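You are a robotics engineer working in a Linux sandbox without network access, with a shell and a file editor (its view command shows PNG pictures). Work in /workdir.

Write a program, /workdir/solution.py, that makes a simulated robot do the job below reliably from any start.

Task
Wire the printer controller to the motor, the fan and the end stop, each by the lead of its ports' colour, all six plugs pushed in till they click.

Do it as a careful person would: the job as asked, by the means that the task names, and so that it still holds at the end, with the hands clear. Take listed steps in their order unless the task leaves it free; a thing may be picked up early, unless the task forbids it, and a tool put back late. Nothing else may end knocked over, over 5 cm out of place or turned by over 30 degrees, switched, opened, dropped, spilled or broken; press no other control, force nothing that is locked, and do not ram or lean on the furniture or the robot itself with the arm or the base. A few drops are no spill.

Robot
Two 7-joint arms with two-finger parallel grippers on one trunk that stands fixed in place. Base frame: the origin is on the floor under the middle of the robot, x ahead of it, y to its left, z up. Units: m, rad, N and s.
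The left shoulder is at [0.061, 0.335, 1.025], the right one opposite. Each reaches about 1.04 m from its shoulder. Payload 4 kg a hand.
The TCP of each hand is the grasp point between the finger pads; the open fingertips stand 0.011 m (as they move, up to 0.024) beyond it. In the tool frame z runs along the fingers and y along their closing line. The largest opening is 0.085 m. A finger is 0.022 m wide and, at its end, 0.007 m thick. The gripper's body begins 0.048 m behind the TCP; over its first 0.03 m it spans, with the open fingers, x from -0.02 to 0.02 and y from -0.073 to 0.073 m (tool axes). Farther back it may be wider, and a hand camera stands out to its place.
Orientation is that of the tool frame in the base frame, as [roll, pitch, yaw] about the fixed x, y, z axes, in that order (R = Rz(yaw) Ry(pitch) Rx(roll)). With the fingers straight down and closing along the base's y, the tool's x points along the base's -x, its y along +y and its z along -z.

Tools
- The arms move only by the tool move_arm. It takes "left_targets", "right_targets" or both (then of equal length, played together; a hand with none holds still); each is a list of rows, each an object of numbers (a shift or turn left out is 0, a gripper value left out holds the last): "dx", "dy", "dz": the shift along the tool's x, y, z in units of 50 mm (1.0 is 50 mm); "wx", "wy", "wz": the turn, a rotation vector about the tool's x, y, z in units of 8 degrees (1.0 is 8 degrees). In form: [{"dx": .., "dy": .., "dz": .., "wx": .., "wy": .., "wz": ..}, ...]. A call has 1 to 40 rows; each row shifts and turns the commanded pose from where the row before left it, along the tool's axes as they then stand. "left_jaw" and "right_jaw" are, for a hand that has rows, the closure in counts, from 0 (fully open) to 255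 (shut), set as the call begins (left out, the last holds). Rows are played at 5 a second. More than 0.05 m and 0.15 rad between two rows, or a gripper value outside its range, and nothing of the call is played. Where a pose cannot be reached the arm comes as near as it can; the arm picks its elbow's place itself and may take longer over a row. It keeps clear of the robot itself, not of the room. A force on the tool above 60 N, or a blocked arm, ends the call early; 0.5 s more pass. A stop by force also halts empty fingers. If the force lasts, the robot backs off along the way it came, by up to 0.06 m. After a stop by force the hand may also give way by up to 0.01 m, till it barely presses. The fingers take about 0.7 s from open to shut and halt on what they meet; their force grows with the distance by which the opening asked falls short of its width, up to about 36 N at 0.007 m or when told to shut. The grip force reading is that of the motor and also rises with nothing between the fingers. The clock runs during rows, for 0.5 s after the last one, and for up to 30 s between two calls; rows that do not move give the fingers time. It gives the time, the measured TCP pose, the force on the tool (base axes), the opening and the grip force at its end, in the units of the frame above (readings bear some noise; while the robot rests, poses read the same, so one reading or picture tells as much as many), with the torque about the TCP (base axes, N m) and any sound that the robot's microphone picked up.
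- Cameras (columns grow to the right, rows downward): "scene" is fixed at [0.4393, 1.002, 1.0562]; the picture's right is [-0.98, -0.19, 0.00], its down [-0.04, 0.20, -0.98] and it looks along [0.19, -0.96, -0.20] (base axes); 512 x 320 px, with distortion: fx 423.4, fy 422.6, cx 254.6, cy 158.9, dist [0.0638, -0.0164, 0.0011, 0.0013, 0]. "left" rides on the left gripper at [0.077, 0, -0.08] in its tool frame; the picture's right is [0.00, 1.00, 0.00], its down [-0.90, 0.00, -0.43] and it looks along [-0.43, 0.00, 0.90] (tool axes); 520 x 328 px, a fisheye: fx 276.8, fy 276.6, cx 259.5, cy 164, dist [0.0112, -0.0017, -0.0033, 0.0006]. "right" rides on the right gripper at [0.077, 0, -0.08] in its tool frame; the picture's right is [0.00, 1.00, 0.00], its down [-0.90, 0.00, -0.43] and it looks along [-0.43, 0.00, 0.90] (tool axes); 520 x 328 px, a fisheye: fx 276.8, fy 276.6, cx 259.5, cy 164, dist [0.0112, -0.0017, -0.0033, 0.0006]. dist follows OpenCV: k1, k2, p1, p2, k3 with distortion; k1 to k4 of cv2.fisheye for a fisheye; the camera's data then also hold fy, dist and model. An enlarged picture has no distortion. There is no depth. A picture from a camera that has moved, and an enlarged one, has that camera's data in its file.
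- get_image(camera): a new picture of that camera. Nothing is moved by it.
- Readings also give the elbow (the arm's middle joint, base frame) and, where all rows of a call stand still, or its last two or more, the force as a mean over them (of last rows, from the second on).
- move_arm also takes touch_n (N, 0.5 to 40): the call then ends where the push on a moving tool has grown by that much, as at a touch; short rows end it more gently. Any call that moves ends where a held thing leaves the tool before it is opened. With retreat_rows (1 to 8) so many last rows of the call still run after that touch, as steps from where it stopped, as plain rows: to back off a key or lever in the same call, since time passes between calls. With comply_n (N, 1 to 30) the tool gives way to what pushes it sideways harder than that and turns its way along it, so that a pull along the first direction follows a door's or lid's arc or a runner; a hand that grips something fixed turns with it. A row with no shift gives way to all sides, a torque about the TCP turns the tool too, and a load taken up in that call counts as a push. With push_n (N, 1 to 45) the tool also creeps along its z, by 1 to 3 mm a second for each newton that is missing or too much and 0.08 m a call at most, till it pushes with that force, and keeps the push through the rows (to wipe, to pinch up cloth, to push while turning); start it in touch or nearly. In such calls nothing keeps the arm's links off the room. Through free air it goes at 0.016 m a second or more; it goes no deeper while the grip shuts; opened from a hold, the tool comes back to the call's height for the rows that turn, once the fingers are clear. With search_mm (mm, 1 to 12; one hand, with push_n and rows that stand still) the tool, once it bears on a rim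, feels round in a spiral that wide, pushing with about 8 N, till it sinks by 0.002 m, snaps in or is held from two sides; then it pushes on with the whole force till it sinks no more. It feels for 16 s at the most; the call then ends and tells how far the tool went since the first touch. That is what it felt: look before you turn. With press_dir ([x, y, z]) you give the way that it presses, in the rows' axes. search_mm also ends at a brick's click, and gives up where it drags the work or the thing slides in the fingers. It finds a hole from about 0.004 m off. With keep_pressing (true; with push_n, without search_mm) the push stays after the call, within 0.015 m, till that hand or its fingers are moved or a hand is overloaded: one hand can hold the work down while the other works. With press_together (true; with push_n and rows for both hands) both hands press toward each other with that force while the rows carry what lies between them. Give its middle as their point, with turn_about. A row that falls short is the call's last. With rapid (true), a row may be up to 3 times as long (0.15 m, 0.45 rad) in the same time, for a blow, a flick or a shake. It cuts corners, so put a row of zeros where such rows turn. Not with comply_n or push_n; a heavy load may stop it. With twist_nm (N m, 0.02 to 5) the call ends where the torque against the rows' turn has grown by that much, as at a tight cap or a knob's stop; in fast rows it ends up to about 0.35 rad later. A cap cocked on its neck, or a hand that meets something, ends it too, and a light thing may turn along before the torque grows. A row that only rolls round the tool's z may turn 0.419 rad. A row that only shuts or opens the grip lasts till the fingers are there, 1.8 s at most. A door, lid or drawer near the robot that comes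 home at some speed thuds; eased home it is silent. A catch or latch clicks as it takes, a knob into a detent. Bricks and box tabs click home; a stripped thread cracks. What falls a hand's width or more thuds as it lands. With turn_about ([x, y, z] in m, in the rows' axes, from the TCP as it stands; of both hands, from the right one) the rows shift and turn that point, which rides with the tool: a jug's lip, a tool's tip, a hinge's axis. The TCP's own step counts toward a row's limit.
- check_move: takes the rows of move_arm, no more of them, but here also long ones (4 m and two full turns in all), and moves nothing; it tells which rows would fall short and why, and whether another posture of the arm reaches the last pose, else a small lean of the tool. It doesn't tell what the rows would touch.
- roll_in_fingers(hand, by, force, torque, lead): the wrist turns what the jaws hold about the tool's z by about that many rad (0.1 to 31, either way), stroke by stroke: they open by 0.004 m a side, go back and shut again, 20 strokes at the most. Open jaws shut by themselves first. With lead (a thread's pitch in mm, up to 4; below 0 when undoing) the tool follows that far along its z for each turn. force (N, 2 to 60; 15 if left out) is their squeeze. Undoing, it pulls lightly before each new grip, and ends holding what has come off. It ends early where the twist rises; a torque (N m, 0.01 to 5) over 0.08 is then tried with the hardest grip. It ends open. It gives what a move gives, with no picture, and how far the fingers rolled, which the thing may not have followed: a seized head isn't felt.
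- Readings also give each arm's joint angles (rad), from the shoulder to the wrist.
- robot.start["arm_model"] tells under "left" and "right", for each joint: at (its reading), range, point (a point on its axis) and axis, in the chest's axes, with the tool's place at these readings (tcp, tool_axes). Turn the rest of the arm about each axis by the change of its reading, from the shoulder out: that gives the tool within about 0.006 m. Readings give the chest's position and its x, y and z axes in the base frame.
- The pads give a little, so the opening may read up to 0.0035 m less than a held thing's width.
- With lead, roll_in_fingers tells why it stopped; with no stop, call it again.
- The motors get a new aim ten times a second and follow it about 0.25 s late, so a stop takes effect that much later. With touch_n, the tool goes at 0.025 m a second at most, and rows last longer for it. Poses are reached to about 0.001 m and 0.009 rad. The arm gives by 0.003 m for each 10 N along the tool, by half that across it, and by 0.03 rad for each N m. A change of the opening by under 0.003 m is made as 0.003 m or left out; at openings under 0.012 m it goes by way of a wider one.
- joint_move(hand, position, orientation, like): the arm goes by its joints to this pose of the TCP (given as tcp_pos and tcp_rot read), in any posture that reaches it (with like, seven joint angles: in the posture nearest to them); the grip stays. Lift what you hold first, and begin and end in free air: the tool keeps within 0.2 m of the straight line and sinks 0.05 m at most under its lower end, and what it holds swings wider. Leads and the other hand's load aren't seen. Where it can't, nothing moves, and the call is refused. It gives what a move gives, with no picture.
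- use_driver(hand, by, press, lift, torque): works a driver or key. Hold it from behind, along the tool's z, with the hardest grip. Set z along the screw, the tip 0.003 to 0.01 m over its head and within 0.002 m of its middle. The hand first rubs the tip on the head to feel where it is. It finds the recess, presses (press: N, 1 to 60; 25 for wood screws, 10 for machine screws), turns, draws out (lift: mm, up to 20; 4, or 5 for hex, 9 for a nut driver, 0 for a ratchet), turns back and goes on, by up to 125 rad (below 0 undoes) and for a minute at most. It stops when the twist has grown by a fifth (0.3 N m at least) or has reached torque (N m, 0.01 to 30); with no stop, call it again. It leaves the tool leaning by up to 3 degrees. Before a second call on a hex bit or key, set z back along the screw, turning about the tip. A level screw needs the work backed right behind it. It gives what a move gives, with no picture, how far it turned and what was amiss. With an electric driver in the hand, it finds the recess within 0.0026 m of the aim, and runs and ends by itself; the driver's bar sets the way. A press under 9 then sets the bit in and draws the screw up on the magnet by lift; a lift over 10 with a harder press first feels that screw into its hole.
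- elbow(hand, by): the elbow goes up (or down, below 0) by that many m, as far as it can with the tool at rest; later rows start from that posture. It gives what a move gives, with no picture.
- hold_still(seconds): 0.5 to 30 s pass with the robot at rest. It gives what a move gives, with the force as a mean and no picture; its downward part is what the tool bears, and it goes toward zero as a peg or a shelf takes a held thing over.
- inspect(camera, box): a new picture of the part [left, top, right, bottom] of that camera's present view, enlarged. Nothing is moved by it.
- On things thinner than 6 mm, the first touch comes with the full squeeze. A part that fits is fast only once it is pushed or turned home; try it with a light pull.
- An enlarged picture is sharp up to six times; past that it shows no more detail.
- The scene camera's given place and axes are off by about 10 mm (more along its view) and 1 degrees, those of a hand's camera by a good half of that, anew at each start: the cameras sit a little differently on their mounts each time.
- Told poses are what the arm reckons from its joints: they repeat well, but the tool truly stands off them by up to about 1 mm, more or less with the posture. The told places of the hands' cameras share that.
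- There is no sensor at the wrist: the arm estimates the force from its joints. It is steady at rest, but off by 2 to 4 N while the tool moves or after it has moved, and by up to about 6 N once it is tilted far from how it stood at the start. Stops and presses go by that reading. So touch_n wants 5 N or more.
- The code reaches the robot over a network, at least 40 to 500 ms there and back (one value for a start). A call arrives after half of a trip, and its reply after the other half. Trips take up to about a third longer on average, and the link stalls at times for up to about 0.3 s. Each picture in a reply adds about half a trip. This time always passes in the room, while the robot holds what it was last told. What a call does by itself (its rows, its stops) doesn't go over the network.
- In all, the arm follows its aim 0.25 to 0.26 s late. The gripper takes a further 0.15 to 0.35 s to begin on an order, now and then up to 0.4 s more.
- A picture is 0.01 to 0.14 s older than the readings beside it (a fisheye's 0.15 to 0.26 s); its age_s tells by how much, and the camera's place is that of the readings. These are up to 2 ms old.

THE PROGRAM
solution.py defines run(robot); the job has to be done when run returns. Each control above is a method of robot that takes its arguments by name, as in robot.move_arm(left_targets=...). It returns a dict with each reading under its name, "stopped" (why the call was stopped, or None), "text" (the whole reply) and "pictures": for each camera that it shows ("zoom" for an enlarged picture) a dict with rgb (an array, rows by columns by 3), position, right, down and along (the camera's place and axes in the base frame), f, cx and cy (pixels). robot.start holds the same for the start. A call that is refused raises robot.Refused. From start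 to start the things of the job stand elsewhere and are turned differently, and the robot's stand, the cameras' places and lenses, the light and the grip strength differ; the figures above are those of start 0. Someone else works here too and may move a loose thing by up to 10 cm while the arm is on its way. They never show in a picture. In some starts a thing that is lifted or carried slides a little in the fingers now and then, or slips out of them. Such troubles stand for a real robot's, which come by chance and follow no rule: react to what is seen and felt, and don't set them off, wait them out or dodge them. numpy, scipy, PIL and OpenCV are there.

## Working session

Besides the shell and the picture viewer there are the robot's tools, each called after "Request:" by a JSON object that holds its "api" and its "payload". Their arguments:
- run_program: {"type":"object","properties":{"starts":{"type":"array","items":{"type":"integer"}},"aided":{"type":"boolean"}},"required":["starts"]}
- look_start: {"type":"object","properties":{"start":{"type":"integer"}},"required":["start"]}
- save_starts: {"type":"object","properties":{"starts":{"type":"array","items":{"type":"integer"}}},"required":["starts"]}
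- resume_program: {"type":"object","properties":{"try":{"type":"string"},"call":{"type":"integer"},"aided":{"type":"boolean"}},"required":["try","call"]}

Start 0 reads:
clock: 0.0
left_tcp_pos: [0.4715, 0.4802, 1.0493]
left_tcp_rot: [3.141, -0.002, 3.141]
left_force: [0.0, 0.0, 0.0]
left_wrist_torque: [0.0, 0.0, 0.0]
left_opening: 0.0852
left_finger_force: 0.1
left_joint angles: [0.185, 0.368, 0.784, 1.485, -0.262, 1.396, -2.531]
left_elbow: [0.2152, 0.308, 1.4159]
right_tcp_pos: [0.3758, 0.0161, 1.0253]
right_tcp_rot: [-3.142, 0.0, 3.142]
right_force: [0.0, 0.0, 0.0]
right_wrist_torque: [0.0, 0.0, 0.0]
right_opening: 0.0852
right_finger_force: 0.0
right_joint angles: [0.827, 0.401, -0.002, 1.419, 0.0, 1.321, 2.313]
right_elbow: [0.1749, -0.213, 1.4118]
chest position: [-0.0, -0.0001, 1.0247]
chest axes: [[1.0, -0.0004, 0.0], [0.0004, 1.0, 0.0], [0.0, 0.0, 1.0]]
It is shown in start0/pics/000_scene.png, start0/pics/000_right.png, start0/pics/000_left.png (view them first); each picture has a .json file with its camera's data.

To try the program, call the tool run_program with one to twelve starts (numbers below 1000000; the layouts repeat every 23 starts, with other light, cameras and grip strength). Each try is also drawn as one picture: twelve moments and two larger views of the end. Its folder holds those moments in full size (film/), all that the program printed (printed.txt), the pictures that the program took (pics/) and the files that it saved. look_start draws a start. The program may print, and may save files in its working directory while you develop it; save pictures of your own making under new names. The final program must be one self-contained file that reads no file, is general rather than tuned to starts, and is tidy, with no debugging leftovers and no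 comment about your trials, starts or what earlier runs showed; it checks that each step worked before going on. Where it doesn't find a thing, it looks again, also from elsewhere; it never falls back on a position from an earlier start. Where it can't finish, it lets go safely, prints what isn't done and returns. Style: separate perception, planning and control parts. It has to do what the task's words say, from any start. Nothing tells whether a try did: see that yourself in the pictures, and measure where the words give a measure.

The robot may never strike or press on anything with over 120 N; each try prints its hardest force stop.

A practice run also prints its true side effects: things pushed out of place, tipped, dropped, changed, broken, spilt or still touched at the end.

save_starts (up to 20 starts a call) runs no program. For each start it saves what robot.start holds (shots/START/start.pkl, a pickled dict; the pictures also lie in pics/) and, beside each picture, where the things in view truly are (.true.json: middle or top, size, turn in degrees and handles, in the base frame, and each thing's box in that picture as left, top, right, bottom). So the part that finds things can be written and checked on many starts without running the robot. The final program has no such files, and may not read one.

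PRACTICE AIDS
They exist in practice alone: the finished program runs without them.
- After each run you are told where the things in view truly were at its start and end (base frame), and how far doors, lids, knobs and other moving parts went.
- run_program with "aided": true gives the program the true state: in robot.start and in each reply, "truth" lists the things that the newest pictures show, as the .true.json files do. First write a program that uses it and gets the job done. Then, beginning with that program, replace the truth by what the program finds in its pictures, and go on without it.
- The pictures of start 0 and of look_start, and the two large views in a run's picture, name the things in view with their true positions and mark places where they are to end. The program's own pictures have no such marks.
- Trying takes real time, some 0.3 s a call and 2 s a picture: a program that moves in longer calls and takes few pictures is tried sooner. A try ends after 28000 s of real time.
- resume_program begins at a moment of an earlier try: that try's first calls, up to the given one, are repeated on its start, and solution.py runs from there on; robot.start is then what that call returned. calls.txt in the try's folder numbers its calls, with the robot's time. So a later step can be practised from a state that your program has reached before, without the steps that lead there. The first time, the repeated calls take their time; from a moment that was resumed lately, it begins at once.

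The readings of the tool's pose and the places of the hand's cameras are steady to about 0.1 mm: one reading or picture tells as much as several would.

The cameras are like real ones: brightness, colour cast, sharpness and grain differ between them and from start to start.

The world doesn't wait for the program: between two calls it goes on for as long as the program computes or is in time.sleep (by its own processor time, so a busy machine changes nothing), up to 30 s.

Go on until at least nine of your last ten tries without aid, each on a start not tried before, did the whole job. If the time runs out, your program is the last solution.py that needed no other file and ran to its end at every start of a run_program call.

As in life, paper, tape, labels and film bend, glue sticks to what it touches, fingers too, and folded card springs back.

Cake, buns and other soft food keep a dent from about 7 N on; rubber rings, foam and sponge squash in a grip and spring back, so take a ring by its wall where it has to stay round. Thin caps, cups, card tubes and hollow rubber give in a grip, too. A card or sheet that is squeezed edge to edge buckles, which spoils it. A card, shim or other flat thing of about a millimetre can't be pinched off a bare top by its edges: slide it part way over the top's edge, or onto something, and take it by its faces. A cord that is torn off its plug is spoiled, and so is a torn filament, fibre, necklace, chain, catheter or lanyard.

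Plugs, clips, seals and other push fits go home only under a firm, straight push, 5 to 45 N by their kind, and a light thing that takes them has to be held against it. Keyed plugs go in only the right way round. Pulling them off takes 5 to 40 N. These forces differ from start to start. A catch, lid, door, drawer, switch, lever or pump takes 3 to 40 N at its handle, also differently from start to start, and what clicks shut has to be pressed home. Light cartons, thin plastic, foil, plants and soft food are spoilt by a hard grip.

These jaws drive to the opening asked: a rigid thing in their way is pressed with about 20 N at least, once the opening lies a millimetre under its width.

```bash
cd /workdir; ls -laR . | head -50; cat start0/pics/*.json; nproc; free -g; python3 -c "import cv2, scipy, numpy; print(cv2.__version__, scipy.__version__, numpy.__version__)"; pip list 2>/dev/null
```

```text
.:
total 16
drwxr-xr-x  4 agent agent 4096 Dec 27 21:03 .
drwxr-xr-x 22 root  root  4096 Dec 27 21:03 ..
drwxr-xr-x  2 agent agent 4096 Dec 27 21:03 pics
drwxr-xr-x  3 agent agent 4096 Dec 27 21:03 start0

./pics:
total 8
drwxr-xr-x 2 agent agent 4096 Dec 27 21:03 .
drwxr-xr-x 4 agent agent 4096 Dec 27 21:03 ..

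./start0:
total 12
drwxr-xr-x 3 agent agent 4096 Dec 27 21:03 .
drwxr-xr-x 4 agent agent 4096 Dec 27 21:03 ..
drwxr-xr-x 2 agent agent 4096 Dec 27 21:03 pics

./start0/pics:
total 704
drwxr-xr-x 2 agent agent   4096 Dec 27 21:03 .
drwxr-xr-x 3 agent agent   4096 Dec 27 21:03 ..
-rw-r--r-- 1 agent agent    270 Jan  1  1970 000_left.json
-rw-r--r-- 1 agent agent 271113 Jan  1  1970 000_left.png
-rw-r--r-- 1 agent agent    272 Jan  1  1970 000_right.json
-rw-r--r-- 1 agent agent 219002 Jan  1  1970 000_right.png
-rw-r--r-- 1 agent agent    276 Jan  1  1970 000_scene.json
-rw-r--r-- 1 agent agent 201875 Jan  1  1970 000_scene.png
{"position": [0.3951, 0.4795, 1.1296], "right": [-0.0, 1.0, -0.001], "down": [0.9022, 0.0004, 0.4313], "along": [0.4313, -0.0009, -0.9022], "f": 276.8, "cx": 259.5, "cy": 164.0, "fy": 276.6, "dist": [0.0112, -0.0017, -0.0033, 0.0006], "model": "fisheye", "age_s": 0.219}{"position": [0.2988, 0.016, 1.1058], "right": [0.0003, 1.0, -0.0004], "down": [0.9019, -0.0001, 0.4321], "along": [0.4321, -0.0004, -0.9019], "f": 276.8, "cx": 259.5, "cy": 164.0, "fy": 276.6, "dist": [0.0112, -0.0017, -0.0033, 0.0006], "model": "fisheye", "age_s": 0.16}{"position": [0.4393, 1.002, 1.0562], "right": [-0.9811, -0.1935, 0.0], "down": [-0.0396, 0.2006, -0.9789], "along": [0.1894, -0.9604, -0.2045], "f": 423.4, "cx": 254.6, "cy": 158.9, "fy": 422.6, "dist": [0.0638, -0.0164, 0.0011, 0.0013, 0], "model": "radial", "age_s": 0.086}2
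               total        used        free      shared  buff/cache   available
Mem:               3           0           3           0           0           3
Swap:              0           0           0
4.12.0 1.16.1 2.3.5
```

View /workdir/start0/pics/000_scene.png

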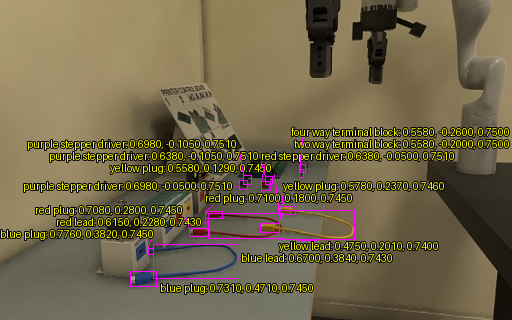

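View /workdir/start0/pics/000_right.png

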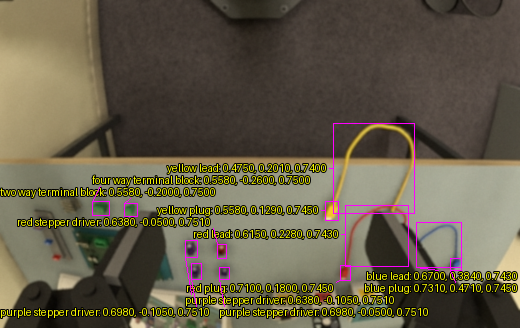

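View /workdir/start0/pics/000_left.png

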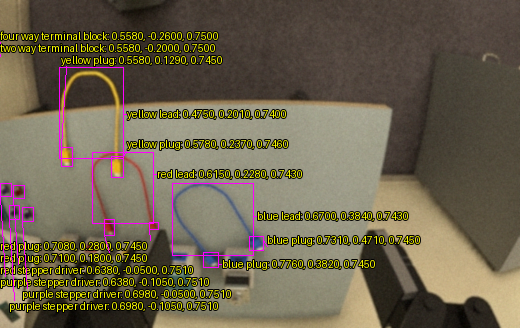

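Request:
{"api": "save_starts", "payload": {"starts": [0,1,2,3,4,5,6,7,8,9,10,11,12,13,14,15,16,17,18,19]}}

```text
shots/0: start.pkl, pics/000_scene.true.json, pics/000_right.true.json, pics/000_left.true.json
shots/1: start.pkl, pics/000_scene.true.json, pics/000_right.true.json, pics/000_left.true.json
shots/2: start.pkl, pics/000_scene.true.json, pics/000_right.true.json, pics/000_left.true.json
shots/3: start.pkl, pics/000_scene.true.json, pics/000_right.true.json, pics/000_left.true.json
shots/4: start.pkl, pics/000_scene.true.json, pics/000_right.true.json, pics/000_left.true.json
shots/5: start.pkl, pics/000_scene.true.json, pics/000_right.true.json, pics/000_left.true.json
shots/6: start.pkl, pics/000_scene.true.json, pics/000_right.true.json, pics/000_left.true.json
shots/7: start.pkl, pics/000_scene.true.json, pics/000_right.true.json, pics/000_left.true.json
shots/8: start.pkl, pics/000_scene.true.json, pics/000_right.true.json, pics/000_left.true.json
shots/9: start.pkl, pics/000_scene.true.json, pics/000_right.true.json, pics/000_left.true.json
shots/10: start.pkl, pics/000_scene.true.json, pics/000_right.true.json, pics/000_left.true.json
shots/11: start.pkl, pics/000_scene.true.json, pics/000_right.true.json, pics/000_left.true.json
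shots/12: start.pkl, pics/000_scene.true.json, pics/000_right.true.json, pics/000_left.true.json
shots/13: start.pkl, pics/000_scene.true.json, pics/000_right.true.json, pics/000_left.true.json
shots/14: start.pkl, pics/000_scene.true.json, pics/000_right.true.json, pics/000_left.true.json
shots/15: start.pkl, pics/000_scene.true.json, pics/000_right.true.json, pics/000_left.true.json
shots/16: start.pkl, pics/000_scene.true.json, pics/000_right.true.json, pics/000_left.true.json
shots/17: start.pkl, pics/000_scene.true.json, pics/000_right.true.json, pics/000_left.true.json
shots/18: start.pkl, pics/000_scene.true.json, pics/000_right.true.json, pics/000_left.true.json
shots/19: start.pkl, pics/000_scene.true.json, pics/000_right.true.json, pics/000_left.true.json
```

Request:
{"api": "look_start", "payload": {"start": 1}}

```text
clock: 0.0
left_tcp_pos: [0.4805, 0.4026, 1.0287]
left_tcp_rot: [-3.138, 0.005, 3.14]
left_force: [0.0, 0.0, 0.0]
left_wrist_torque: [0.0, 0.0, 0.0]
left_opening: 0.0852
left_finger_force: 0.1
left_joint angles: [0.667, 0.555, 1.37, 1.587, -0.553, 1.45, -2.398]
left_elbow: [0.2449, 0.198, 1.3791]
right_tcp_pos: [0.3754, 0.0222, 1.0813]
right_tcp_rot: [-3.141, 0.0, 3.142]
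right_force: [0.0, 0.0, 0.0]
right_wrist_torque: [0.0, 0.0, 0.0]
right_opening: 0.0852
right_finger_force: 0.2
right_joint angles: [0.853, 0.387, 0.024, 1.257, -0.009, 1.496, 2.311]
right_elbow: [0.1689, -0.213, 1.4139]
chest position: [0.0002, -0.0002, 1.0249]
chest axes: [[1.0, -0.0002, 0.0], [0.0002, 1.0, 0.0], [0.0, 0.0, 1.0]]
pictures: runs/002_start1/pics/000_scene.png, runs/002_start1/pics/000_right.png, runs/002_start1/pics/000_left.png
```

```bash
cd /workdir; ls shots/0 shots/0/pics; cat shots/0/pics/000_scene.true.json; echo; cat shots/0/pics/000_left.true.json; echo; python3 -c "
import pickle
d=pickle.load(open('shots/0/start.pkl','rb'))
for k,v in d.items():
    if k=='pictures':
        for c,p in v.items(): print(c,{a:(b if a!='rgb' else b.shape) for a,b in p.items()})
    else: print(k,repr(v))
"
```

```text
shots/0:
pics
start.pkl

shots/0/pics:
000_left.json
000_left.png
000_left.true.json
000_right.json
000_right.png
000_right.true.json
000_scene.json
000_scene.png
000_scene.true.json
{"time_s": 0.0, "things": [{"name": "blue lead", "centre": [0.67, 0.384, 0.743], "corners": [[0.647, 0.331, 0.742], [0.762, 0.375, 0.745], [0.716, 0.464, 0.745], [0.614, 0.397, 0.742]], "top_z": 0.745, "box": [153, 244, 237, 278]}, {"name": "blue plug", "centre": [0.731, 0.471, 0.745], "size": [0.018, 0.011, 0.037], "yaw": -63.0, "tilt": 90, "foot_top_z": [0.74, 0.751], "box": [130, 271, 156, 286]}, {"name": "blue plug", "centre": [0.776, 0.382, 0.745], "size": [0.018, 0.011, 0.037], "yaw": -63.0, "tilt": 90, "foot_top_z": [0.74, 0.751], "box": [148, 248, 153, 254]}, {"name": "red lead", "centre": [0.615, 0.228, 0.743], "corners": [[0.577, 0.189, 0.742], [0.694, 0.18, 0.745], [0.692, 0.28, 0.745], [0.577, 0.271, 0.742]], "top_z": 0.745, "box": [208, 213, 283, 238]}, {"name":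 "red plug", "centre": [0.708, 0.28, 0.745], "size": [0.013, 0.011, 0.037], "yaw": -89.0, "tilt": 90, "foot_top_z": [0.74, 0.751], "box": [189, 228, 209, 236]}, {"name": "red plug", "centre": [0.71, 0.18, 0.745], "size": [0.013, 0.011, 0.037], "yaw": -89.0, "tilt": 90, "foot_top_z": [0.74, 0.751], "box": [205, 211, 222, 218]}, {"name": "yellow lead", "centre": [0.475, 0.201, 0.74], "corners": [[0.542, 0.132, 0.745], [0.562, 0.241, 0.746], [0.44, 0.247, 0.738], [0.426, 0.169, 0.735]], "top_z": 0.746, "box": [279, 210, 354, 239]}, {"name": "yellow plug", "centre": [0.578, 0.237, 0.746], "size": [0.016, 0.011, 0.037], "yaw": -101.0, "tilt": 89, "foot_top_z": [0.74, 0.751], "box": [260, 223, 279, 232]}, {"name": "yellow plug", "centre": [0.558, 0.129, 0.745], "size": [0.016, 0.011, 0.037], "yaw": -101.0, "tilt": 90, "foot_top_z": [0.74, 0.751], "box": [278, 206, 295, 214]}, {"name": "red stepper driver", "centre": [0.638, -0.05, 0.751], "size": [0.015, 0.02, 0.022], "yaw": -94.0, "tilt": 0, "foot_top_z": [0.74, 0.762], "box": [261, 181, 270, 190]}, {"name": "two way terminal block", "centre": [0.558, -0.2, 0.75], "size": [0.012, 0.012, 0.021], "yaw": -82.0, "tilt": 0, "foot_top_z": [0.74, 0.761], "box": [299, 169, 303, 177]}, {"name": "purple stepper driver", "centre": [0.638, -0.105, 0.751], "size": [0.015, 0.02, 0.022], "yaw": -78.0, "tilt": 0, "foot_top_z": [0.74, 0.762], "box": [265, 176, 272, 184]}, {"name": "purple stepper driver", "centre": [0.698, -0.05, 0.751], "size": [0.015, 0.02, 0.022], "yaw": -99.0, "tilt": 0, "foot_top_z": [0.74, 0.762], "box": [239, 180, 247, 189]}, {"name": "four way terminal block", "centre": [0.558, -0.26, 0.75], "size": [0.022, 0.012, 0.021], "yaw": -96.0, "tilt": 0, "foot_top_z": [0.74, 0.761], "box": [300, 164, 305, 172]}, {"name": "purple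 stepper driver", "centre": [0.698, -0.105, 0.751], "size": [0.015, 0.02, 0.022], "yaw": -84.0, "tilt": 0, "foot_top_z": [0.74, 0.762], "box": [243, 175, 251, 184]}]}
{"time_s": 0.0, "things": [{"name": "blue lead", "centre": [0.67, 0.384, 0.743], "corners": [[0.647, 0.331, 0.742], [0.762, 0.375, 0.745], [0.716, 0.464, 0.745], [0.614, 0.397, 0.742]], "top_z": 0.745, "box": [172, 183, 253, 255]}, {"name": "blue plug", "centre": [0.731, 0.471, 0.745], "size": [0.018, 0.011, 0.037], "yaw": -63.0, "tilt": 90, "foot_top_z": [0.74, 0.751], "box": [249, 236, 263, 250]}, {"name": "blue plug", "centre": [0.776, 0.382, 0.745], "size": [0.018, 0.011, 0.037], "yaw": -63.0, "tilt": 90, "foot_top_z": [0.74, 0.751], "box": [203, 252, 218, 267]}, {"name": "red lead", "centre": [0.615, 0.228, 0.743], "corners": [[0.577, 0.189, 0.742], [0.694, 0.18, 0.745], [0.692, 0.28, 0.745], [0.577, 0.271, 0.742]], "top_z": 0.745, "box": [92, 152, 153, 223]}, {"name": "red plug", "centre": [0.708, 0.28, 0.745], "size": [0.013, 0.011, 0.037], "yaw": -89.0, "tilt": 90, "foot_top_z": [0.74, 0.751], "box": [149, 222, 158, 229]}, {"name": "red plug", "centre": [0.71, 0.18, 0.745], "size": [0.013, 0.011, 0.037], "yaw": -89.0, "tilt": 90, "foot_top_z": [0.74, 0.751], "box": [104, 219, 114, 235]}, {"name": "yellow lead", "centre": [0.475, 0.201, 0.74], "corners": [[0.542, 0.132, 0.745], [0.562, 0.241, 0.746], [0.44, 0.247, 0.738], [0.426, 0.169, 0.735]], "top_z": 0.746, "box": [59, 67, 123, 158]}, {"name": "yellow plug", "centre": [0.578, 0.237, 0.746], "size": [0.016, 0.011, 0.037], "yaw": -101.0, "tilt": 89, "foot_top_z": [0.74, 0.751], "box": [111, 156, 123, 177]}, {"name": "yellow plug", "centre": [0.558, 0.129, 0.745], "size": [0.016, 0.011, 0.037], "yaw": -101.0, "tilt": 90, "foot_top_z": [0.74, 0.751],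 "box": [61, 147, 72, 166]}, {"name": "red stepper driver", "centre": [0.638, -0.05, 0.751], "size": [0.015, 0.02, 0.022], "yaw": -94.0, "tilt": 0, "foot_top_z": [0.74, 0.762], "box": [13, 185, 24, 198]}, {"name": "two way terminal block", "centre": [0.558, -0.2, 0.75], "size": [0.012, 0.012, 0.021], "yaw": -82.0, "tilt": 0, "foot_top_z": [0.74, 0.761], "box": [-31, 154, -22, 162]}, {"name": "purple stepper driver", "centre": [0.638, -0.105, 0.751], "size": [0.015, 0.02, 0.022], "yaw": -78.0, "tilt": 0, "foot_top_z": [0.74, 0.762], "box": [0, 183, 11, 196]}, {"name": "purple stepper driver", "centre": [0.698, -0.05, 0.751], "size": [0.015, 0.02, 0.022], "yaw": -99.0, "tilt": 0, "foot_top_z": [0.74, 0.762], "box": [22, 207, 33, 221]}, {"name": "four way terminal block", "centre": [0.558, -0.26, 0.75], "size": [0.022, 0.012, 0.021], "yaw": -96.0, "tilt": 0, "foot_top_z": [0.74, 0.761], "box": [-41, 155, -31, 163]}, {"name": "purple stepper driver", "centre": [0.698, -0.105, 0.751], "size": [0.015, 0.02, 0.022], "yaw": -84.0, "tilt": 0, "foot_top_z": [0.74, 0.762], "box": [9, 205, 19, 219]}]}
stopped None
text 'clock: 0.0\nleft_tcp_pos: [0.4715, 0.4802, 1.0493]\nleft_tcp_rot: [3.141, -0.002, 3.141]\nleft_force: [0.0, 0.0, 0.0]\nleft_wrist_torque: [0.0, 0.0, 0.0]\nleft_opening: 0.0852\nleft_finger_force: 0.1\nleft_joint angles: [0.185, 0.368, 0.784, 1.485, -0.262, 1.396, -2.531]\nleft_elbow: [0.2152, 0.308, 1.4159]\nright_tcp_pos: [0.3758, 0.0161, 1.0253]\nright_tcp_rot: [-3.142, 0.0, 3.142]\nright_force: [0.0, 0.0, 0.0]\nright_wrist_torque: [0.0, 0.0, 0.0]\nright_opening: 0.0852\nright_finger_force: 0.0\nright_joint angles: [0.827, 0.401, -0.002, 1.419, 0.0, 1.321, 2.313]\nright_elbow: [0.1749, -0.213, 1.4118]\nchest position: [-0.0, -0.0001, 1.0247]\nchest axes: [[1.0, -0.0004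, 0.0], [0.0004, 1.0, 0.0], [0.0, 0.0, 1.0]]'
clock 0.0
left_tcp_pos [0.4715, 0.4802, 1.0493]
left_tcp_rot [3.141, -0.002, 3.141]
left_force [0.0, 0.0, 0.0]
left_wrist_torque [0.0, 0.0, 0.0]
left_opening 0.0852
left_finger_force 0.1
left_joint angles [0.185, 0.368, 0.784, 1.485, -0.262, 1.396, -2.531]
left_elbow [0.2152, 0.308, 1.4159]
right_tcp_pos [0.3758, 0.0161, 1.0253]
right_tcp_rot [-3.142, 0.0, 3.142]
right_force [0.0, 0.0, 0.0]
right_wrist_torque [0.0, 0.0, 0.0]
right_opening 0.0852
right_finger_force 0.0
right_joint angles [0.827, 0.401, -0.002, 1.419, 0.0, 1.321, 2.313]
right_elbow [0.1749, -0.213, 1.4118]
chest position [-0.0, -0.0001, 1.0247]
chest axes [[1.0, -0.0004, 0.0], [0.0004, 1.0, 0.0], [0.0, 0.0, 1.0]]
scene {'position': array([0.4393, 1.002 , 1.0562]), 'right': array([-0.9811, -0.1935,  0.    ]), 'down': array([-0.0396,  0.2006, -0.9789]), 'along': array([ 0.1894, -0.9604, -0.2045]), 'f': 423.4, 'cx': 254.6, 'cy': 158.9, 'fy': 422.6, 'dist': array([ 0.0638, -0.0164,  0.0011,  0.0013,  0.    ]), 'model': 'radial', 'age_s': 0.086, 'rgb': (320, 512, 3)}
right {'position': array([0.2988, 0.016 , 1.1058]), 'right': array([ 3.e-04,  1.e+00, -4.e-04]), 'down': array([ 9.019e-01, -1.000e-04,  4.321e-01]), 'along': array([ 4.321e-01, -4.000e-04, -9.019e-01]), 'f': 276.8, 'cx': 259.5, 'cy': 164.0, 'fy': 276.6, 'dist': array([ 0.0112, -0.0017, -0.0033,  0.0006]), 'model': 'fisheye', 'age_s': 0.16, 'rgb': (328, 520, 3)}
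left {'position': array([0.3951, 0.4795, 1.1296]), 'right': array([-0.   ,  1.   , -0.001]), 'down': array([9.022e-01, 4.000e-04, 4.313e-01]), 'along': array([ 4.313e-01, -9.000e-04, -9.022e-01]), 'f': 276.8, 'cx': 259.5, 'cy': 164.0, 'fy': 276.6, 'dist': array([ 0.0112, -0.0017, -0.0033,  0.0006]), 'model': 'fisheye', 'age_s': 0.219, 'rgb': (328, 520, 3)}
arm_model {'left': {'at': [0.18518, 0.36914, 0.784, 1.48597, -0.26145, 1.39539, -2.53073], 'range': [[-3.05433, 3.05433], [-2.19911, 2.19911], [-3.05433, 3.05433], [0.03491, 2.53073], [-3.05433, 3.05433], [-2.04204, 2.04204], [-3.05433, 3.05433]], 'point': [[0.06, 0.33, -0.1284], [0.061, 0.3353, 0.0], [0.1368, 0.3276, 0.1962], [0.2147, 0.3084, 0.3908], [0.386, 0.4209, 0.3526], [0.4716, 0.4805, 0.334], [0.4715, 0.4803, 0.1665]], 'axis': [[0.0, 0.0, -1.0], [0.1842, 0.9829, 0.0], [0.3546, -0.0665, 0.9326], [-0.5169, 0.8173, 0.2548], [0.8064, 0.5647, -0.1755], [-0.5736, 0.8192, 0.0003], [-0.001, -0.0004, -1.0]], 'slides': [False, False, False, False, False, False, False], 'tcp': [0.4714, 0.4803, 0.0245], 'tool_axes': [[-1.0, 0.0, 0.001], [0.0, 1.0, -0.0004], [-0.001, -0.0004, -1.0]]}, 'right': {'at': [0.82729, 0.40073, -0.00209, 1.41913, 0.00087, 1.32156, 2.31186], 'range': [[-3.05433, 3.05433], [-2.19911, 2.19911], [-3.05433, 3.05433], [0.03491, 2.53073], [-3.05433, 3.05433], [-2.04204, 2.04204], [-3.05433, 3.05433]], 'point': [[0.06, -0.33, -0.1284], [0.064, -0.3336, 0.0], [0.1242, -0.2775, 0.1937], [0.1751, -0.2128, 0.3874], [0.3068, -0.0595, 0.3361], [0.3759, 0.0163, 0.3099], [0.3758, 0.0165, 0.1425]], 'axis': [[0.0, 0.0, 1.0], [-0.7361, 0.6769, 0.0], [-0.2641, -0.2872, -0.9208], [-0.7374, 0.6754, 0.0008], [-0.6544, -0.7148, 0.2465], [-0.7376, 0.6753, 0.0001], [0.0, -0.0001, 1.0]], 'slides': [False, False, False, False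, False, False, False], 'tcp': [0.3758, 0.0165, 0.0004], 'tool_axes': [[-1.0, 0.0003, 0.0], [0.0003, 1.0, 0.0001], [0.0, 0.0001, -1.0]]}}
```

Request:
{"api": "save_starts", "payload": {"starts": [20,21,22]}}

```text
shots/20: start.pkl, pics/000_scene.true.json, pics/000_right.true.json, pics/000_left.true.json
shots/21: start.pkl, pics/000_scene.true.json, pics/000_right.true.json, pics/000_left.true.json
shots/22: start.pkl, pics/000_scene.true.json, pics/000_right.true.json, pics/000_left.true.json
```

```bash
cd /workdir; mkdir -p view tools; cat > tools/mont.py <<'EOF'
import sys, cv2, numpy as np
def mont(files, out, cols=3, scale=1.0, labels=None):
    ims=[]
    for i,f in enumerate(files):
        im=cv2.imread(f) if isinstance(f,str) else f
        im=cv2.resize(im,None,fx=scale,fy=scale,interpolation=cv2.INTER_CUBIC if scale>1 else cv2.INTER_AREA)
        lab=labels[i] if labels else (f[-28:] if isinstance(f,str) else '')
        cv2.putText(im,lab,(3,14),cv2.FONT_HERSHEY_SIMPLEX,0.45,(0,255,255),1,cv2.LINE_AA)
        ims.append(im)
    h=max(i.shape[0] for i in ims); w=max(i.shape[1] for i in ims)
    rows=(len(ims)+cols-1)//cols
    M=np.zeros((rows*h,cols*w,3),np.uint8)
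    for k,im in enumerate(ims):
        r,c=divmod(k,cols); M[r*h:r*h+im.shape[0],c*w:c*w+im.shape[1]]=im
    cv2.imwrite(out,M)
if __name__=='__main__':
    mont(sys.argv[4:],sys.argv[1],int(sys.argv[2]),float(sys.argv[3]))
EOF
python3 tools/mont.py view/a.png 3 1 $(for i in 0 1 2 3 4 5 6 7 8 9 10 11; do echo shots/$i/pics/000_scene.png; done)
python3 tools/mont.py view/b.png 3 1 $(for i in 0 1 2 3 4 5 6 7 8 9 10 11; do echo shots/$i/pics/000_left.png; done)
python3 - <<'EOF'
import json,pickle
for s in range(23):
    T={}
    for c in ['scene','left','right']:
        for t in json.load(open(f'/workdir/shots/{s}/pics/000_{c}.true.json'))['things']:
            T[(t['name'],tuple(t['centre']))]=t
    d=pickle.load(open(f'/workdir/shots/{s}/start.pkl','rb'))
    print(s,d['left_tcp_pos'],d['right_tcp_pos'],d['pictures']['scene']['position'])
    print('   ',' | '.join(f"{t['name'][:3]} {t['centre'][0]:.3f},{t['centre'][1]:.3f},{t['centre'][2]:.3f} w{t['size'][0]*1000:.0f} y{t['yaw']:.0f}" for k,t in sorted(T.items()) if 'plug' in t['name']))
    print('   ',set(t['name'] for t in T.values() if 'plug' not in t['name'] and 'lead' not in t['name'] and 'stepper' not in t['name'] and 'terminal' not in t['name']))
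EOF
```

```text
0 [0.4715, 0.4802, 1.0493] [0.3758, 0.0161, 1.0253] [0.4393 1.002  1.0562]
    blu 0.731,0.471,0.745 w18 y-63 | blu 0.776,0.382,0.745 w18 y-63 | red 0.708,0.280,0.745 w13 y-89 | red 0.710,0.180,0.745 w13 y-89 | yel 0.558,0.129,0.745 w16 y-101 | yel 0.578,0.237,0.746 w16 y-101
    set()
1 [0.4805, 0.4026, 1.0287] [0.3754, 0.0222, 1.0813] [1.3171 0.0425 1.1028]
    blu 0.507,0.225,0.745 w18 y1 | blu 0.607,0.225,0.746 w18 y1 | red 0.544,0.283,0.745 w13 y10 | red 0.642,0.300,0.745 w13 y10 | yel 0.748,0.290,0.745 w16 y21 | yel 0.851,0.329,0.745 w16 y21
    set()
2 [0.4706, 0.3808, 1.0663] [0.3745, -0.0357, 1.0517] [0.2638 0.9551 1.148 ]
    blu 0.709,0.417,0.745 w18 y-98 | blu 0.722,0.517,0.745 w18 y-98 | red 0.690,0.251,0.745 w13 y-97 | red 0.702,0.350,0.745 w13 y-97 | yel 0.641,0.002,0.745 w16 y-107 | yel 0.673,0.107,0.745 w16 y-107
    set()
3 [0.4586, 0.5115, 1.1106] [0.3753, 0.0279, 1.0521] [ 1.2802 -0.0067  1.0432]
    blu 0.403,0.293,0.745 w18 y-29 | blu 0.492,0.245,0.746 w18 y-27 | red 0.487,0.320,0.745 w13 y-24 | red 0.578,0.279,0.745 w13 y-24 | yel 0.651,0.243,0.745 w16 y-5 | yel 0.760,0.233,0.745 w16 y-5
    set()
4 [0.4094, 0.4259, 1.1087] [0.3755, 0.0209, 1.0087] [ 0.3453 -0.4869  1.0738]
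    blu 0.622,0.361,0.745 w18 y-121 | blu 0.673,0.446,0.745 w18 y-121 | red 0.677,0.223,0.746 w13 y-93 | red 0.683,0.323,0.745 w13 y-93 | yel 0.682,0.273,0.745 w16 y-54 | yel 0.747,0.184,0.745 w16 y-54
    set()
5 [0.3963, 0.372, 1.1106] [0.4507, -0.0905, 1.0828] [ 0.9599 -0.5118  1.0791]
    blu 0.415,0.280,0.745 w18 y-14 | blu 0.512,0.256,0.745 w18 y-14 | red 0.594,0.218,0.745 w13 y-14 | red 0.691,0.193,0.745 w13 y-14 | yel 0.626,0.162,0.745 w16 y8 | yel 0.735,0.158,0.745 w16 y11
    set()
6 [0.53, 0.5365, 1.0207] [0.3738, -0.044, 1.0846] [0.0216 0.8202 1.1112]
    blu 0.561,0.344,0.745 w18 y-69 | blu 0.597,0.250,0.746 w18 y-69 | red 0.702,0.263,0.745 w13 y-78 | red 0.722,0.165,0.745 w13 y-79 | yel 0.714,0.020,0.745 w16 y-91 | yel 0.716,0.130,0.745 w16 y-91
    set()
7 [0.4915, 0.3894, 1.0346] [0.4579, -0.0416, 1.0032] [ 0.2969 -0.4742  1.0659]
    blu 0.664,0.468,0.745 w18 y-60 | blu 0.715,0.381,0.745 w18 y-60 | red 0.644,0.252,0.745 w13 y-91 | red 0.646,0.352,0.745 w13 y-91 | yel 0.619,0.105,0.745 w16 y-57 | yel 0.680,0.013,0.745 w16 y-57
    {'finned heat sink'}
8 [0.5062, 0.3703, 1.0256] [0.3757, -0.0171, 1.083] [ 1.0991 -0.3546  1.1287]
    blu 0.551,0.163,0.745 w18 y8 | blu 0.650,0.177,0.745 w18 y8 | red 0.544,0.249,0.745 w13 y-3 | red 0.644,0.244,0.746 w13 y-3 | yel 0.731,0.255,0.745 w16 y10 | yel 0.839,0.274,0.745 w16 y10
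    set()
9 [0.4847, 0.3976, 1.0625] [0.3738, -0.0416, 1.0376] [ 1.1971 -0.2362  1.1427]
    blu 0.399,0.119,0.745 w18 y17 | blu 0.495,0.148,0.745 w18 y17 | red 0.510,0.237,0.745 w13 y-15 | red 0.606,0.212,0.745 w13 y-15 | yel 0.744,0.197,0.745 w16 y-17 | yel 0.849,0.165,0.745 w16 y-17
    set()
10 [0.4516, 0.4719, 1.0823] [0.3756, -0.0154, 1.0881] [ 0.4477 -0.498   1.2545]
    blu 0.448,0.240,0.745 w18 y18 | blu 0.543,0.271,0.745 w18 y18 | red 0.595,0.261,0.746 w13 y-27 | red 0.693,0.235,0.745 w13 y-28 | yel 0.765,0.202,0.745 w16 y31 | yel 0.859,0.259,0.745 w16 y31
    set()
11 [0.4845, 0.4819, 1.027] [0.375, -0.0313, 1.0767] [-0.0024  0.7746  1.0551]
    blu 0.633,0.409,0.745 w18 y-128 | blu 0.694,0.489,0.745 w18 y-128 | red 0.683,0.276,0.745 w13 y-62 | red 0.730,0.187,0.745 w13 y-62 | yel 0.699,-0.003,0.745 w16 y-92 | yel 0.702,0.107,0.745 w16 y-92
    set()
12 [0.4924, 0.4464, 1.0869] [0.3764, 0.0039, 1.0343] [0.4221 0.9778 1.0614]
    blu 0.644,0.448,0.746 w18 y-54 | blu 0.717,0.358,0.745 w18 y-60 | red 0.686,0.397,0.745 w13 y-87 | red 0.691,0.298,0.745 w13 y-86 | yel 0.703,0.142,0.745 w16 y-76 | yel 0.730,0.036,0.745 w16 y-76
    set()
13 [0.3964, 0.3717, 1.1089] [0.4567, -0.0552, 1.0194] [ 0.9917 -0.4903  1.1603]
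    blu 0.407,0.284,0.745 w18 y-22 | blu 0.500,0.247,0.745 w18 y-22 | red 0.585,0.175,0.745 w13 y21 | red 0.679,0.211,0.745 w13 y21 | yel 0.769,0.205,0.745 w16 y7 | yel 0.879,0.219,0.745 w16 y7
    set()
14 [0.4617, 0.4229, 1.0727] [0.5017, -0.5067, 1.0628] [0.3775 0.9904 1.1017]
    blu 0.687,0.437,0.745 w18 y-101 | blu 0.706,0.535,0.745 w18 y-101 | red 0.660,0.322,0.745 w13 y-73 | red 0.689,0.226,0.745 w13 y-73 | yel 0.688,0.008,0.745 w16 y-111 | yel 0.727,0.111,0.745 w16 y-111
    {'finned heat sink'}
15 [0.4964, 0.4845, 1.0272] [0.3753, -0.0235, 1.0447] [0.1329 0.8237 1.1708]
    blu 0.606,0.273,0.746 w18 y-108 | blu 0.637,0.368,0.745 w18 y-107 | red 0.662,0.325,0.745 w13 y-89 | red 0.663,0.225,0.745 w13 y-89 | yel 0.697,0.040,0.745 w16 y-98 | yel 0.713,0.148,0.745 w16 y-98
    set()
16 [0.4513, 0.302, 1.0971] [0.375, -0.0302, 1.03] [ 0.3145 -0.5958  1.1495]
    blu 0.435,0.181,0.745 w18 y-36 | blu 0.516,0.122,0.745 w18 y-36 | red 0.611,0.136,0.745 w13 y12 | red 0.709,0.158,0.745 w13 y12 | yel 0.732,0.073,0.745 w16 y35 | yel 0.822,0.137,0.745 w16 y35
    set()
17 [0.4199, 0.3942, 1.0921] [0.3757, -0.0165, 1.0584] [ 0.4862 -0.5796  1.1847]
    blu 0.443,0.252,0.745 w18 y-11 | blu 0.542,0.234,0.746 w18 y-10 | red 0.551,0.304,0.745 w13 y-27 | red 0.641,0.258,0.745 w13 y-27 | yel 0.781,0.323,0.745 w16 y21 | yel 0.884,0.361,0.745 w16 y21
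    set()
18 [0.5151, 0.4035, 1.0942] [0.375, -0.0331, 1.0831] [ 1.0939 -0.3527  1.1374]
    blu 0.410,0.119,0.745 w18 y18 | blu 0.496,0.143,0.745 w18 y19 | red 0.557,0.168,0.745 w13 y-11 | red 0.654,0.151,0.745 w13 y-11 | yel 0.748,0.226,0.745 w16 y-36 | yel 0.836,0.160,0.745 w16 y-36
    set()
19 [0.3927, 0.4889, 1.1105] [0.3746, -0.0332, 1.0917] [ 1.0816 -0.3137  1.1337]
    blu 0.392,0.288,0.745 w18 y15 | blu 0.489,0.313,0.745 w18 y15 | red 0.627,0.329,0.745 w13 y13 | red 0.724,0.351,0.745 w13 y13 | yel 0.721,0.227,0.746 w16 y21 | yel 0.823,0.267,0.745 w16 y21
    set()
20 [0.4753, 0.43, 1.0029] [0.3753, -0.0256, 1.0745] [-0.0545  0.6582  1.1179]
    blu 0.709,0.374,0.745 w18 y-90 | blu 0.710,0.474,0.745 w18 y-90 | red 0.654,0.309,0.745 w13 y-93 | red 0.660,0.409,0.745 w13 y-93 | yel 0.626,0.099,0.745 w16 y-56 | yel 0.687,0.007,0.745 w16 y-56
    set()
21 [0.4719, 0.3371, 1.0857] [0.4529, -0.0763, 1.0467] [ 1.0415 -0.5086  1.081 ]
    blu 0.408,0.270,0.745 w18 y-9 | blu 0.506,0.254,0.745 w18 y-9 | red 0.592,0.178,0.745 w13 y29 | red 0.679,0.227,0.745 w13 y29 | yel 0.772,0.198,0.745 w16 y-3 | yel 0.882,0.192,0.745 w16 y-3
    set()
22 [0.4497, 0.4302, 1.036] [0.3761, 0.0093, 1.0932] [ 0.4594 -0.5667  1.0482]
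    blu 0.401,0.296,0.745 w18 y-28 | blu 0.489,0.248,0.745 w18 y-28 | red 0.536,0.250,0.745 w13 y7 | red 0.636,0.262,0.745 w13 y7 | yel 0.747,0.203,0.745 w16 y-5 | yel 0.856,0.193,0.745 w16 y-5
    set()
```

View /workdir/view/a.png

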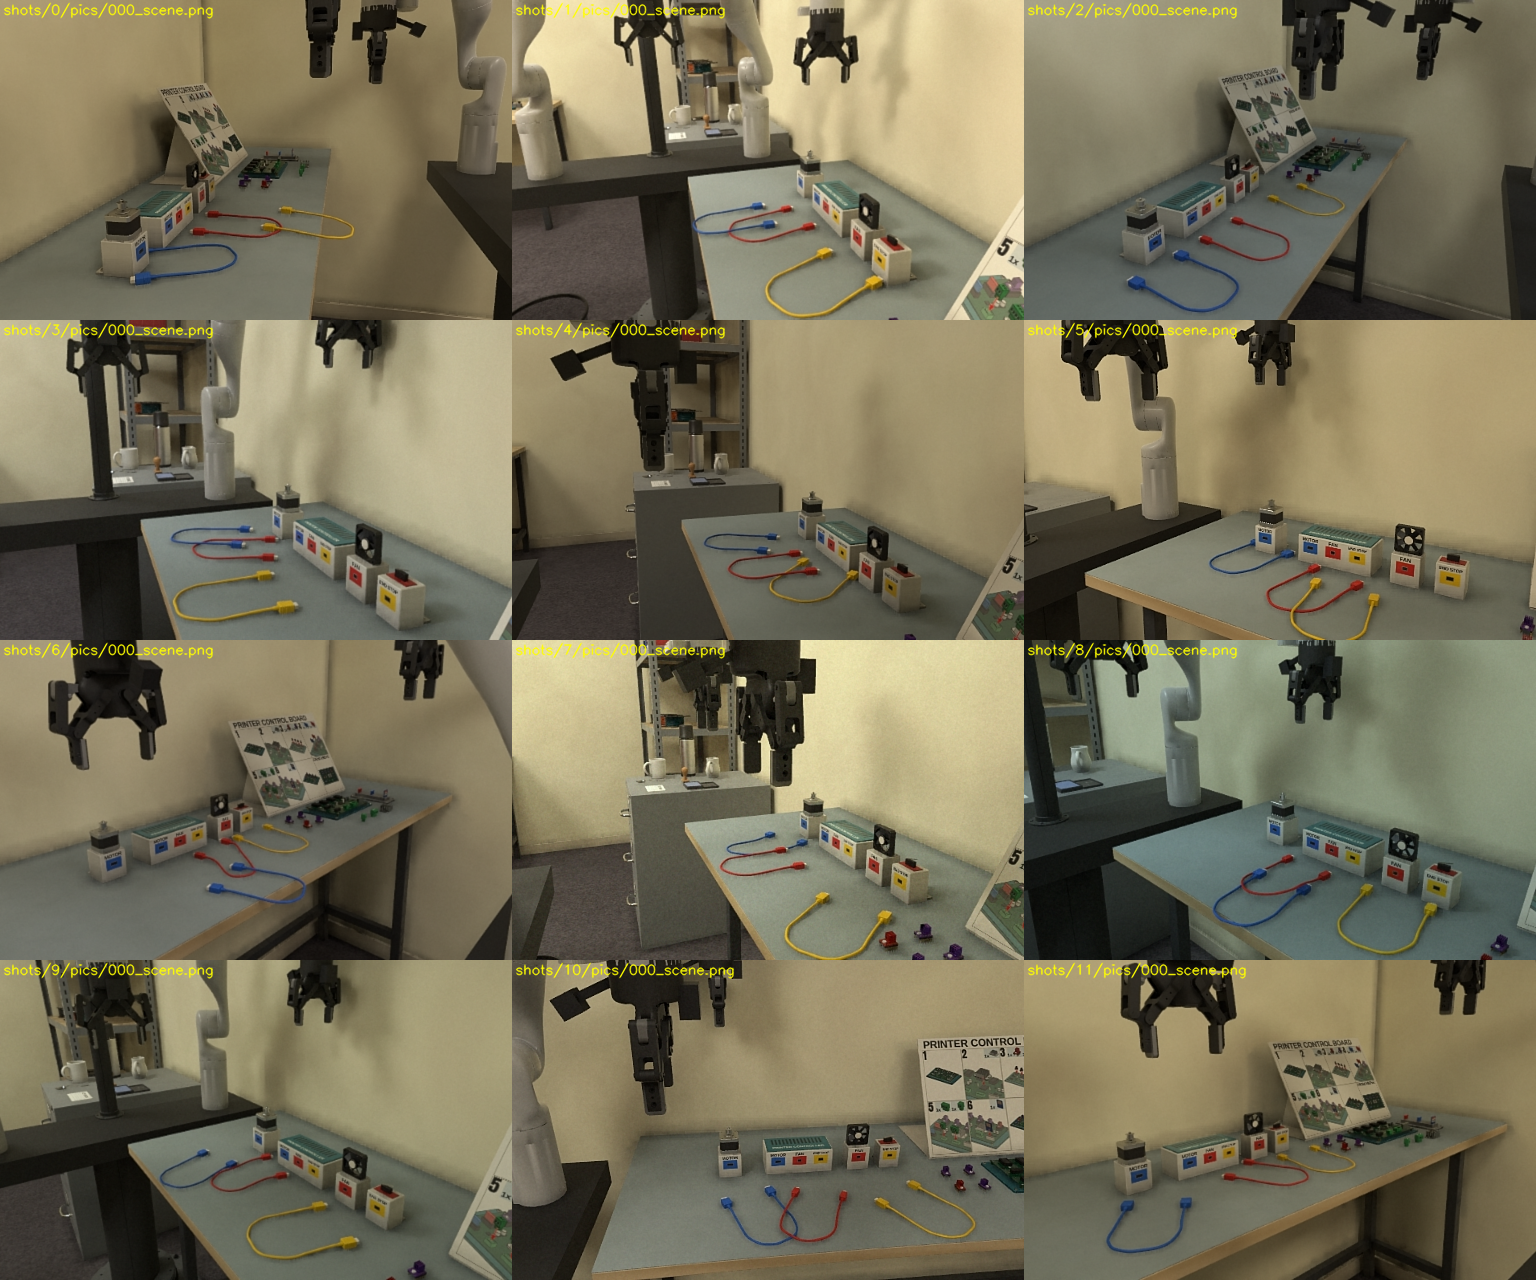

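View /workdir/view/b.png

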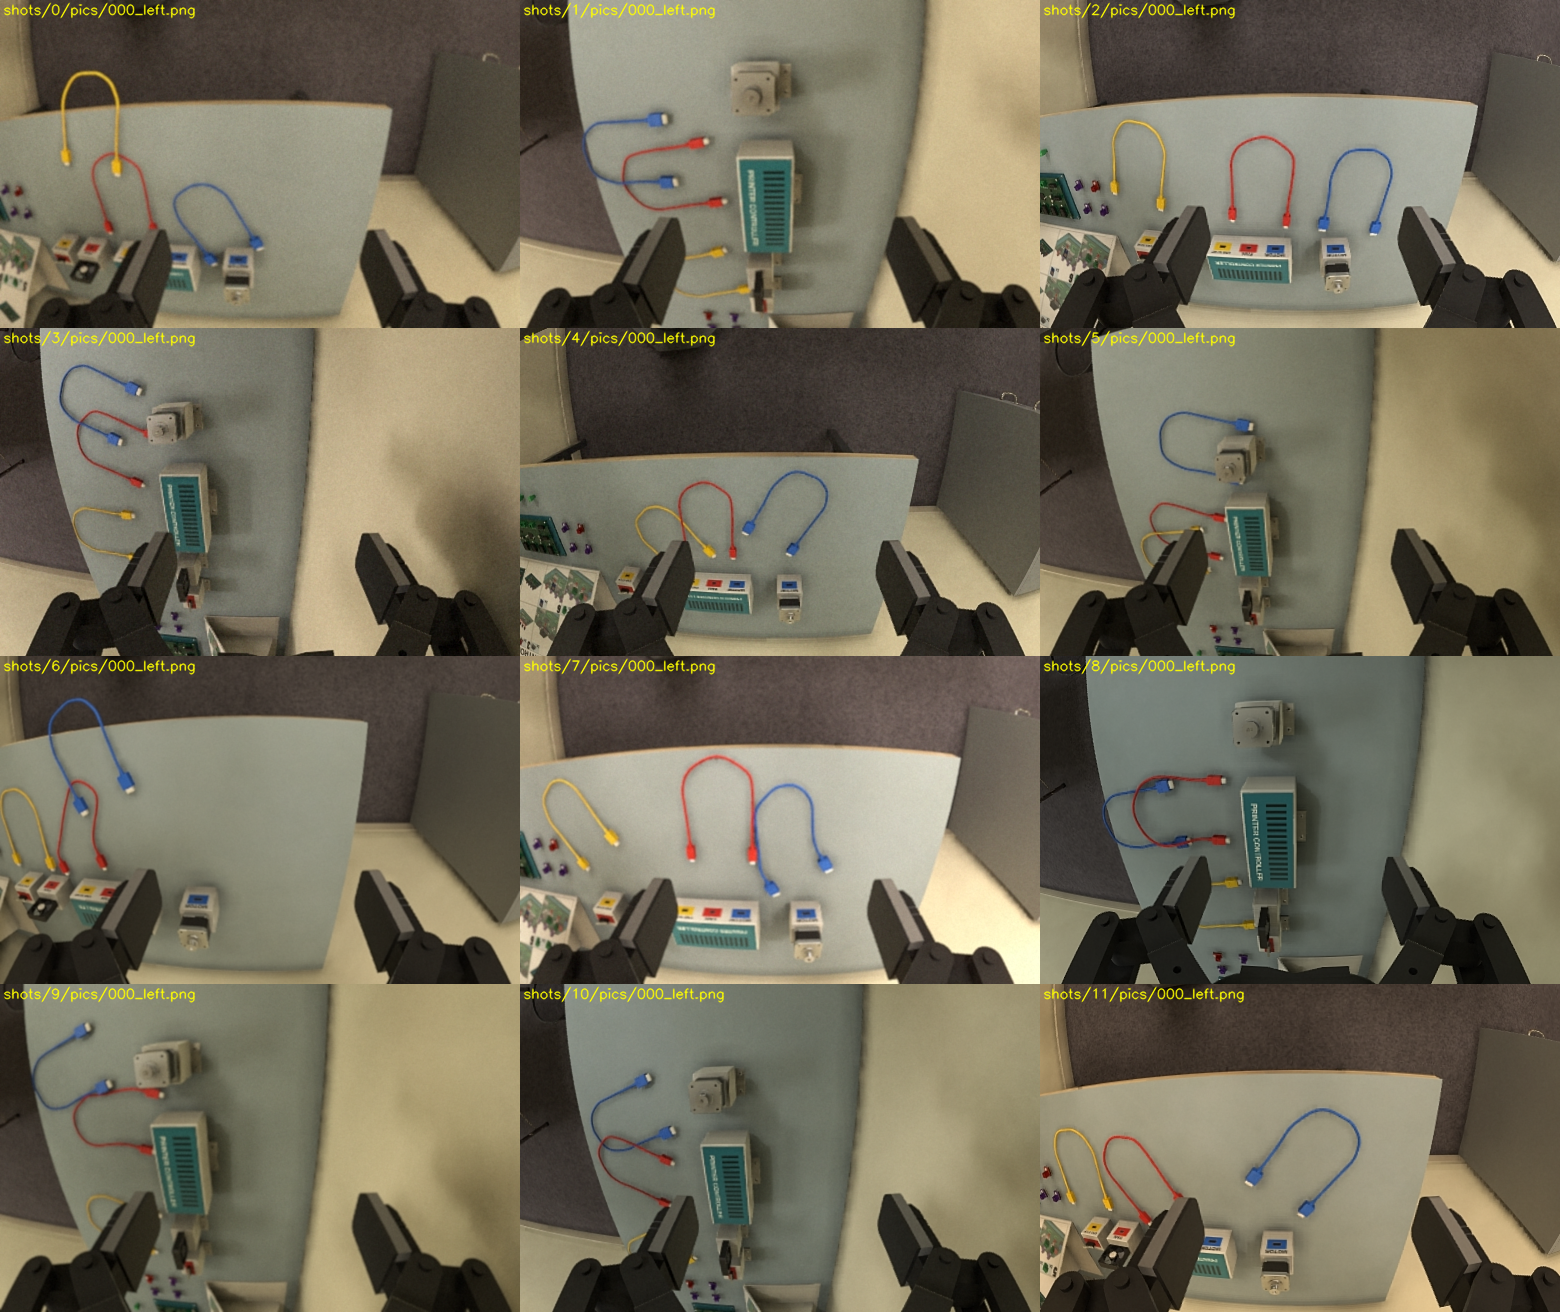

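```bash
cd /workdir; python3 tools/mont.py view/a.png 3 1 $(for i in 12 13 14 15 16 17 18 19 20 21 22; do echo shots/$i/pics/000_scene.png; done)
python3 tools/mont.py view/b.png 3 1 $(for i in 12 13 14 15 16 17 18 19 20 21 22; do echo shots/$i/pics/000_left.png; done)

```

```text
(no output)
```

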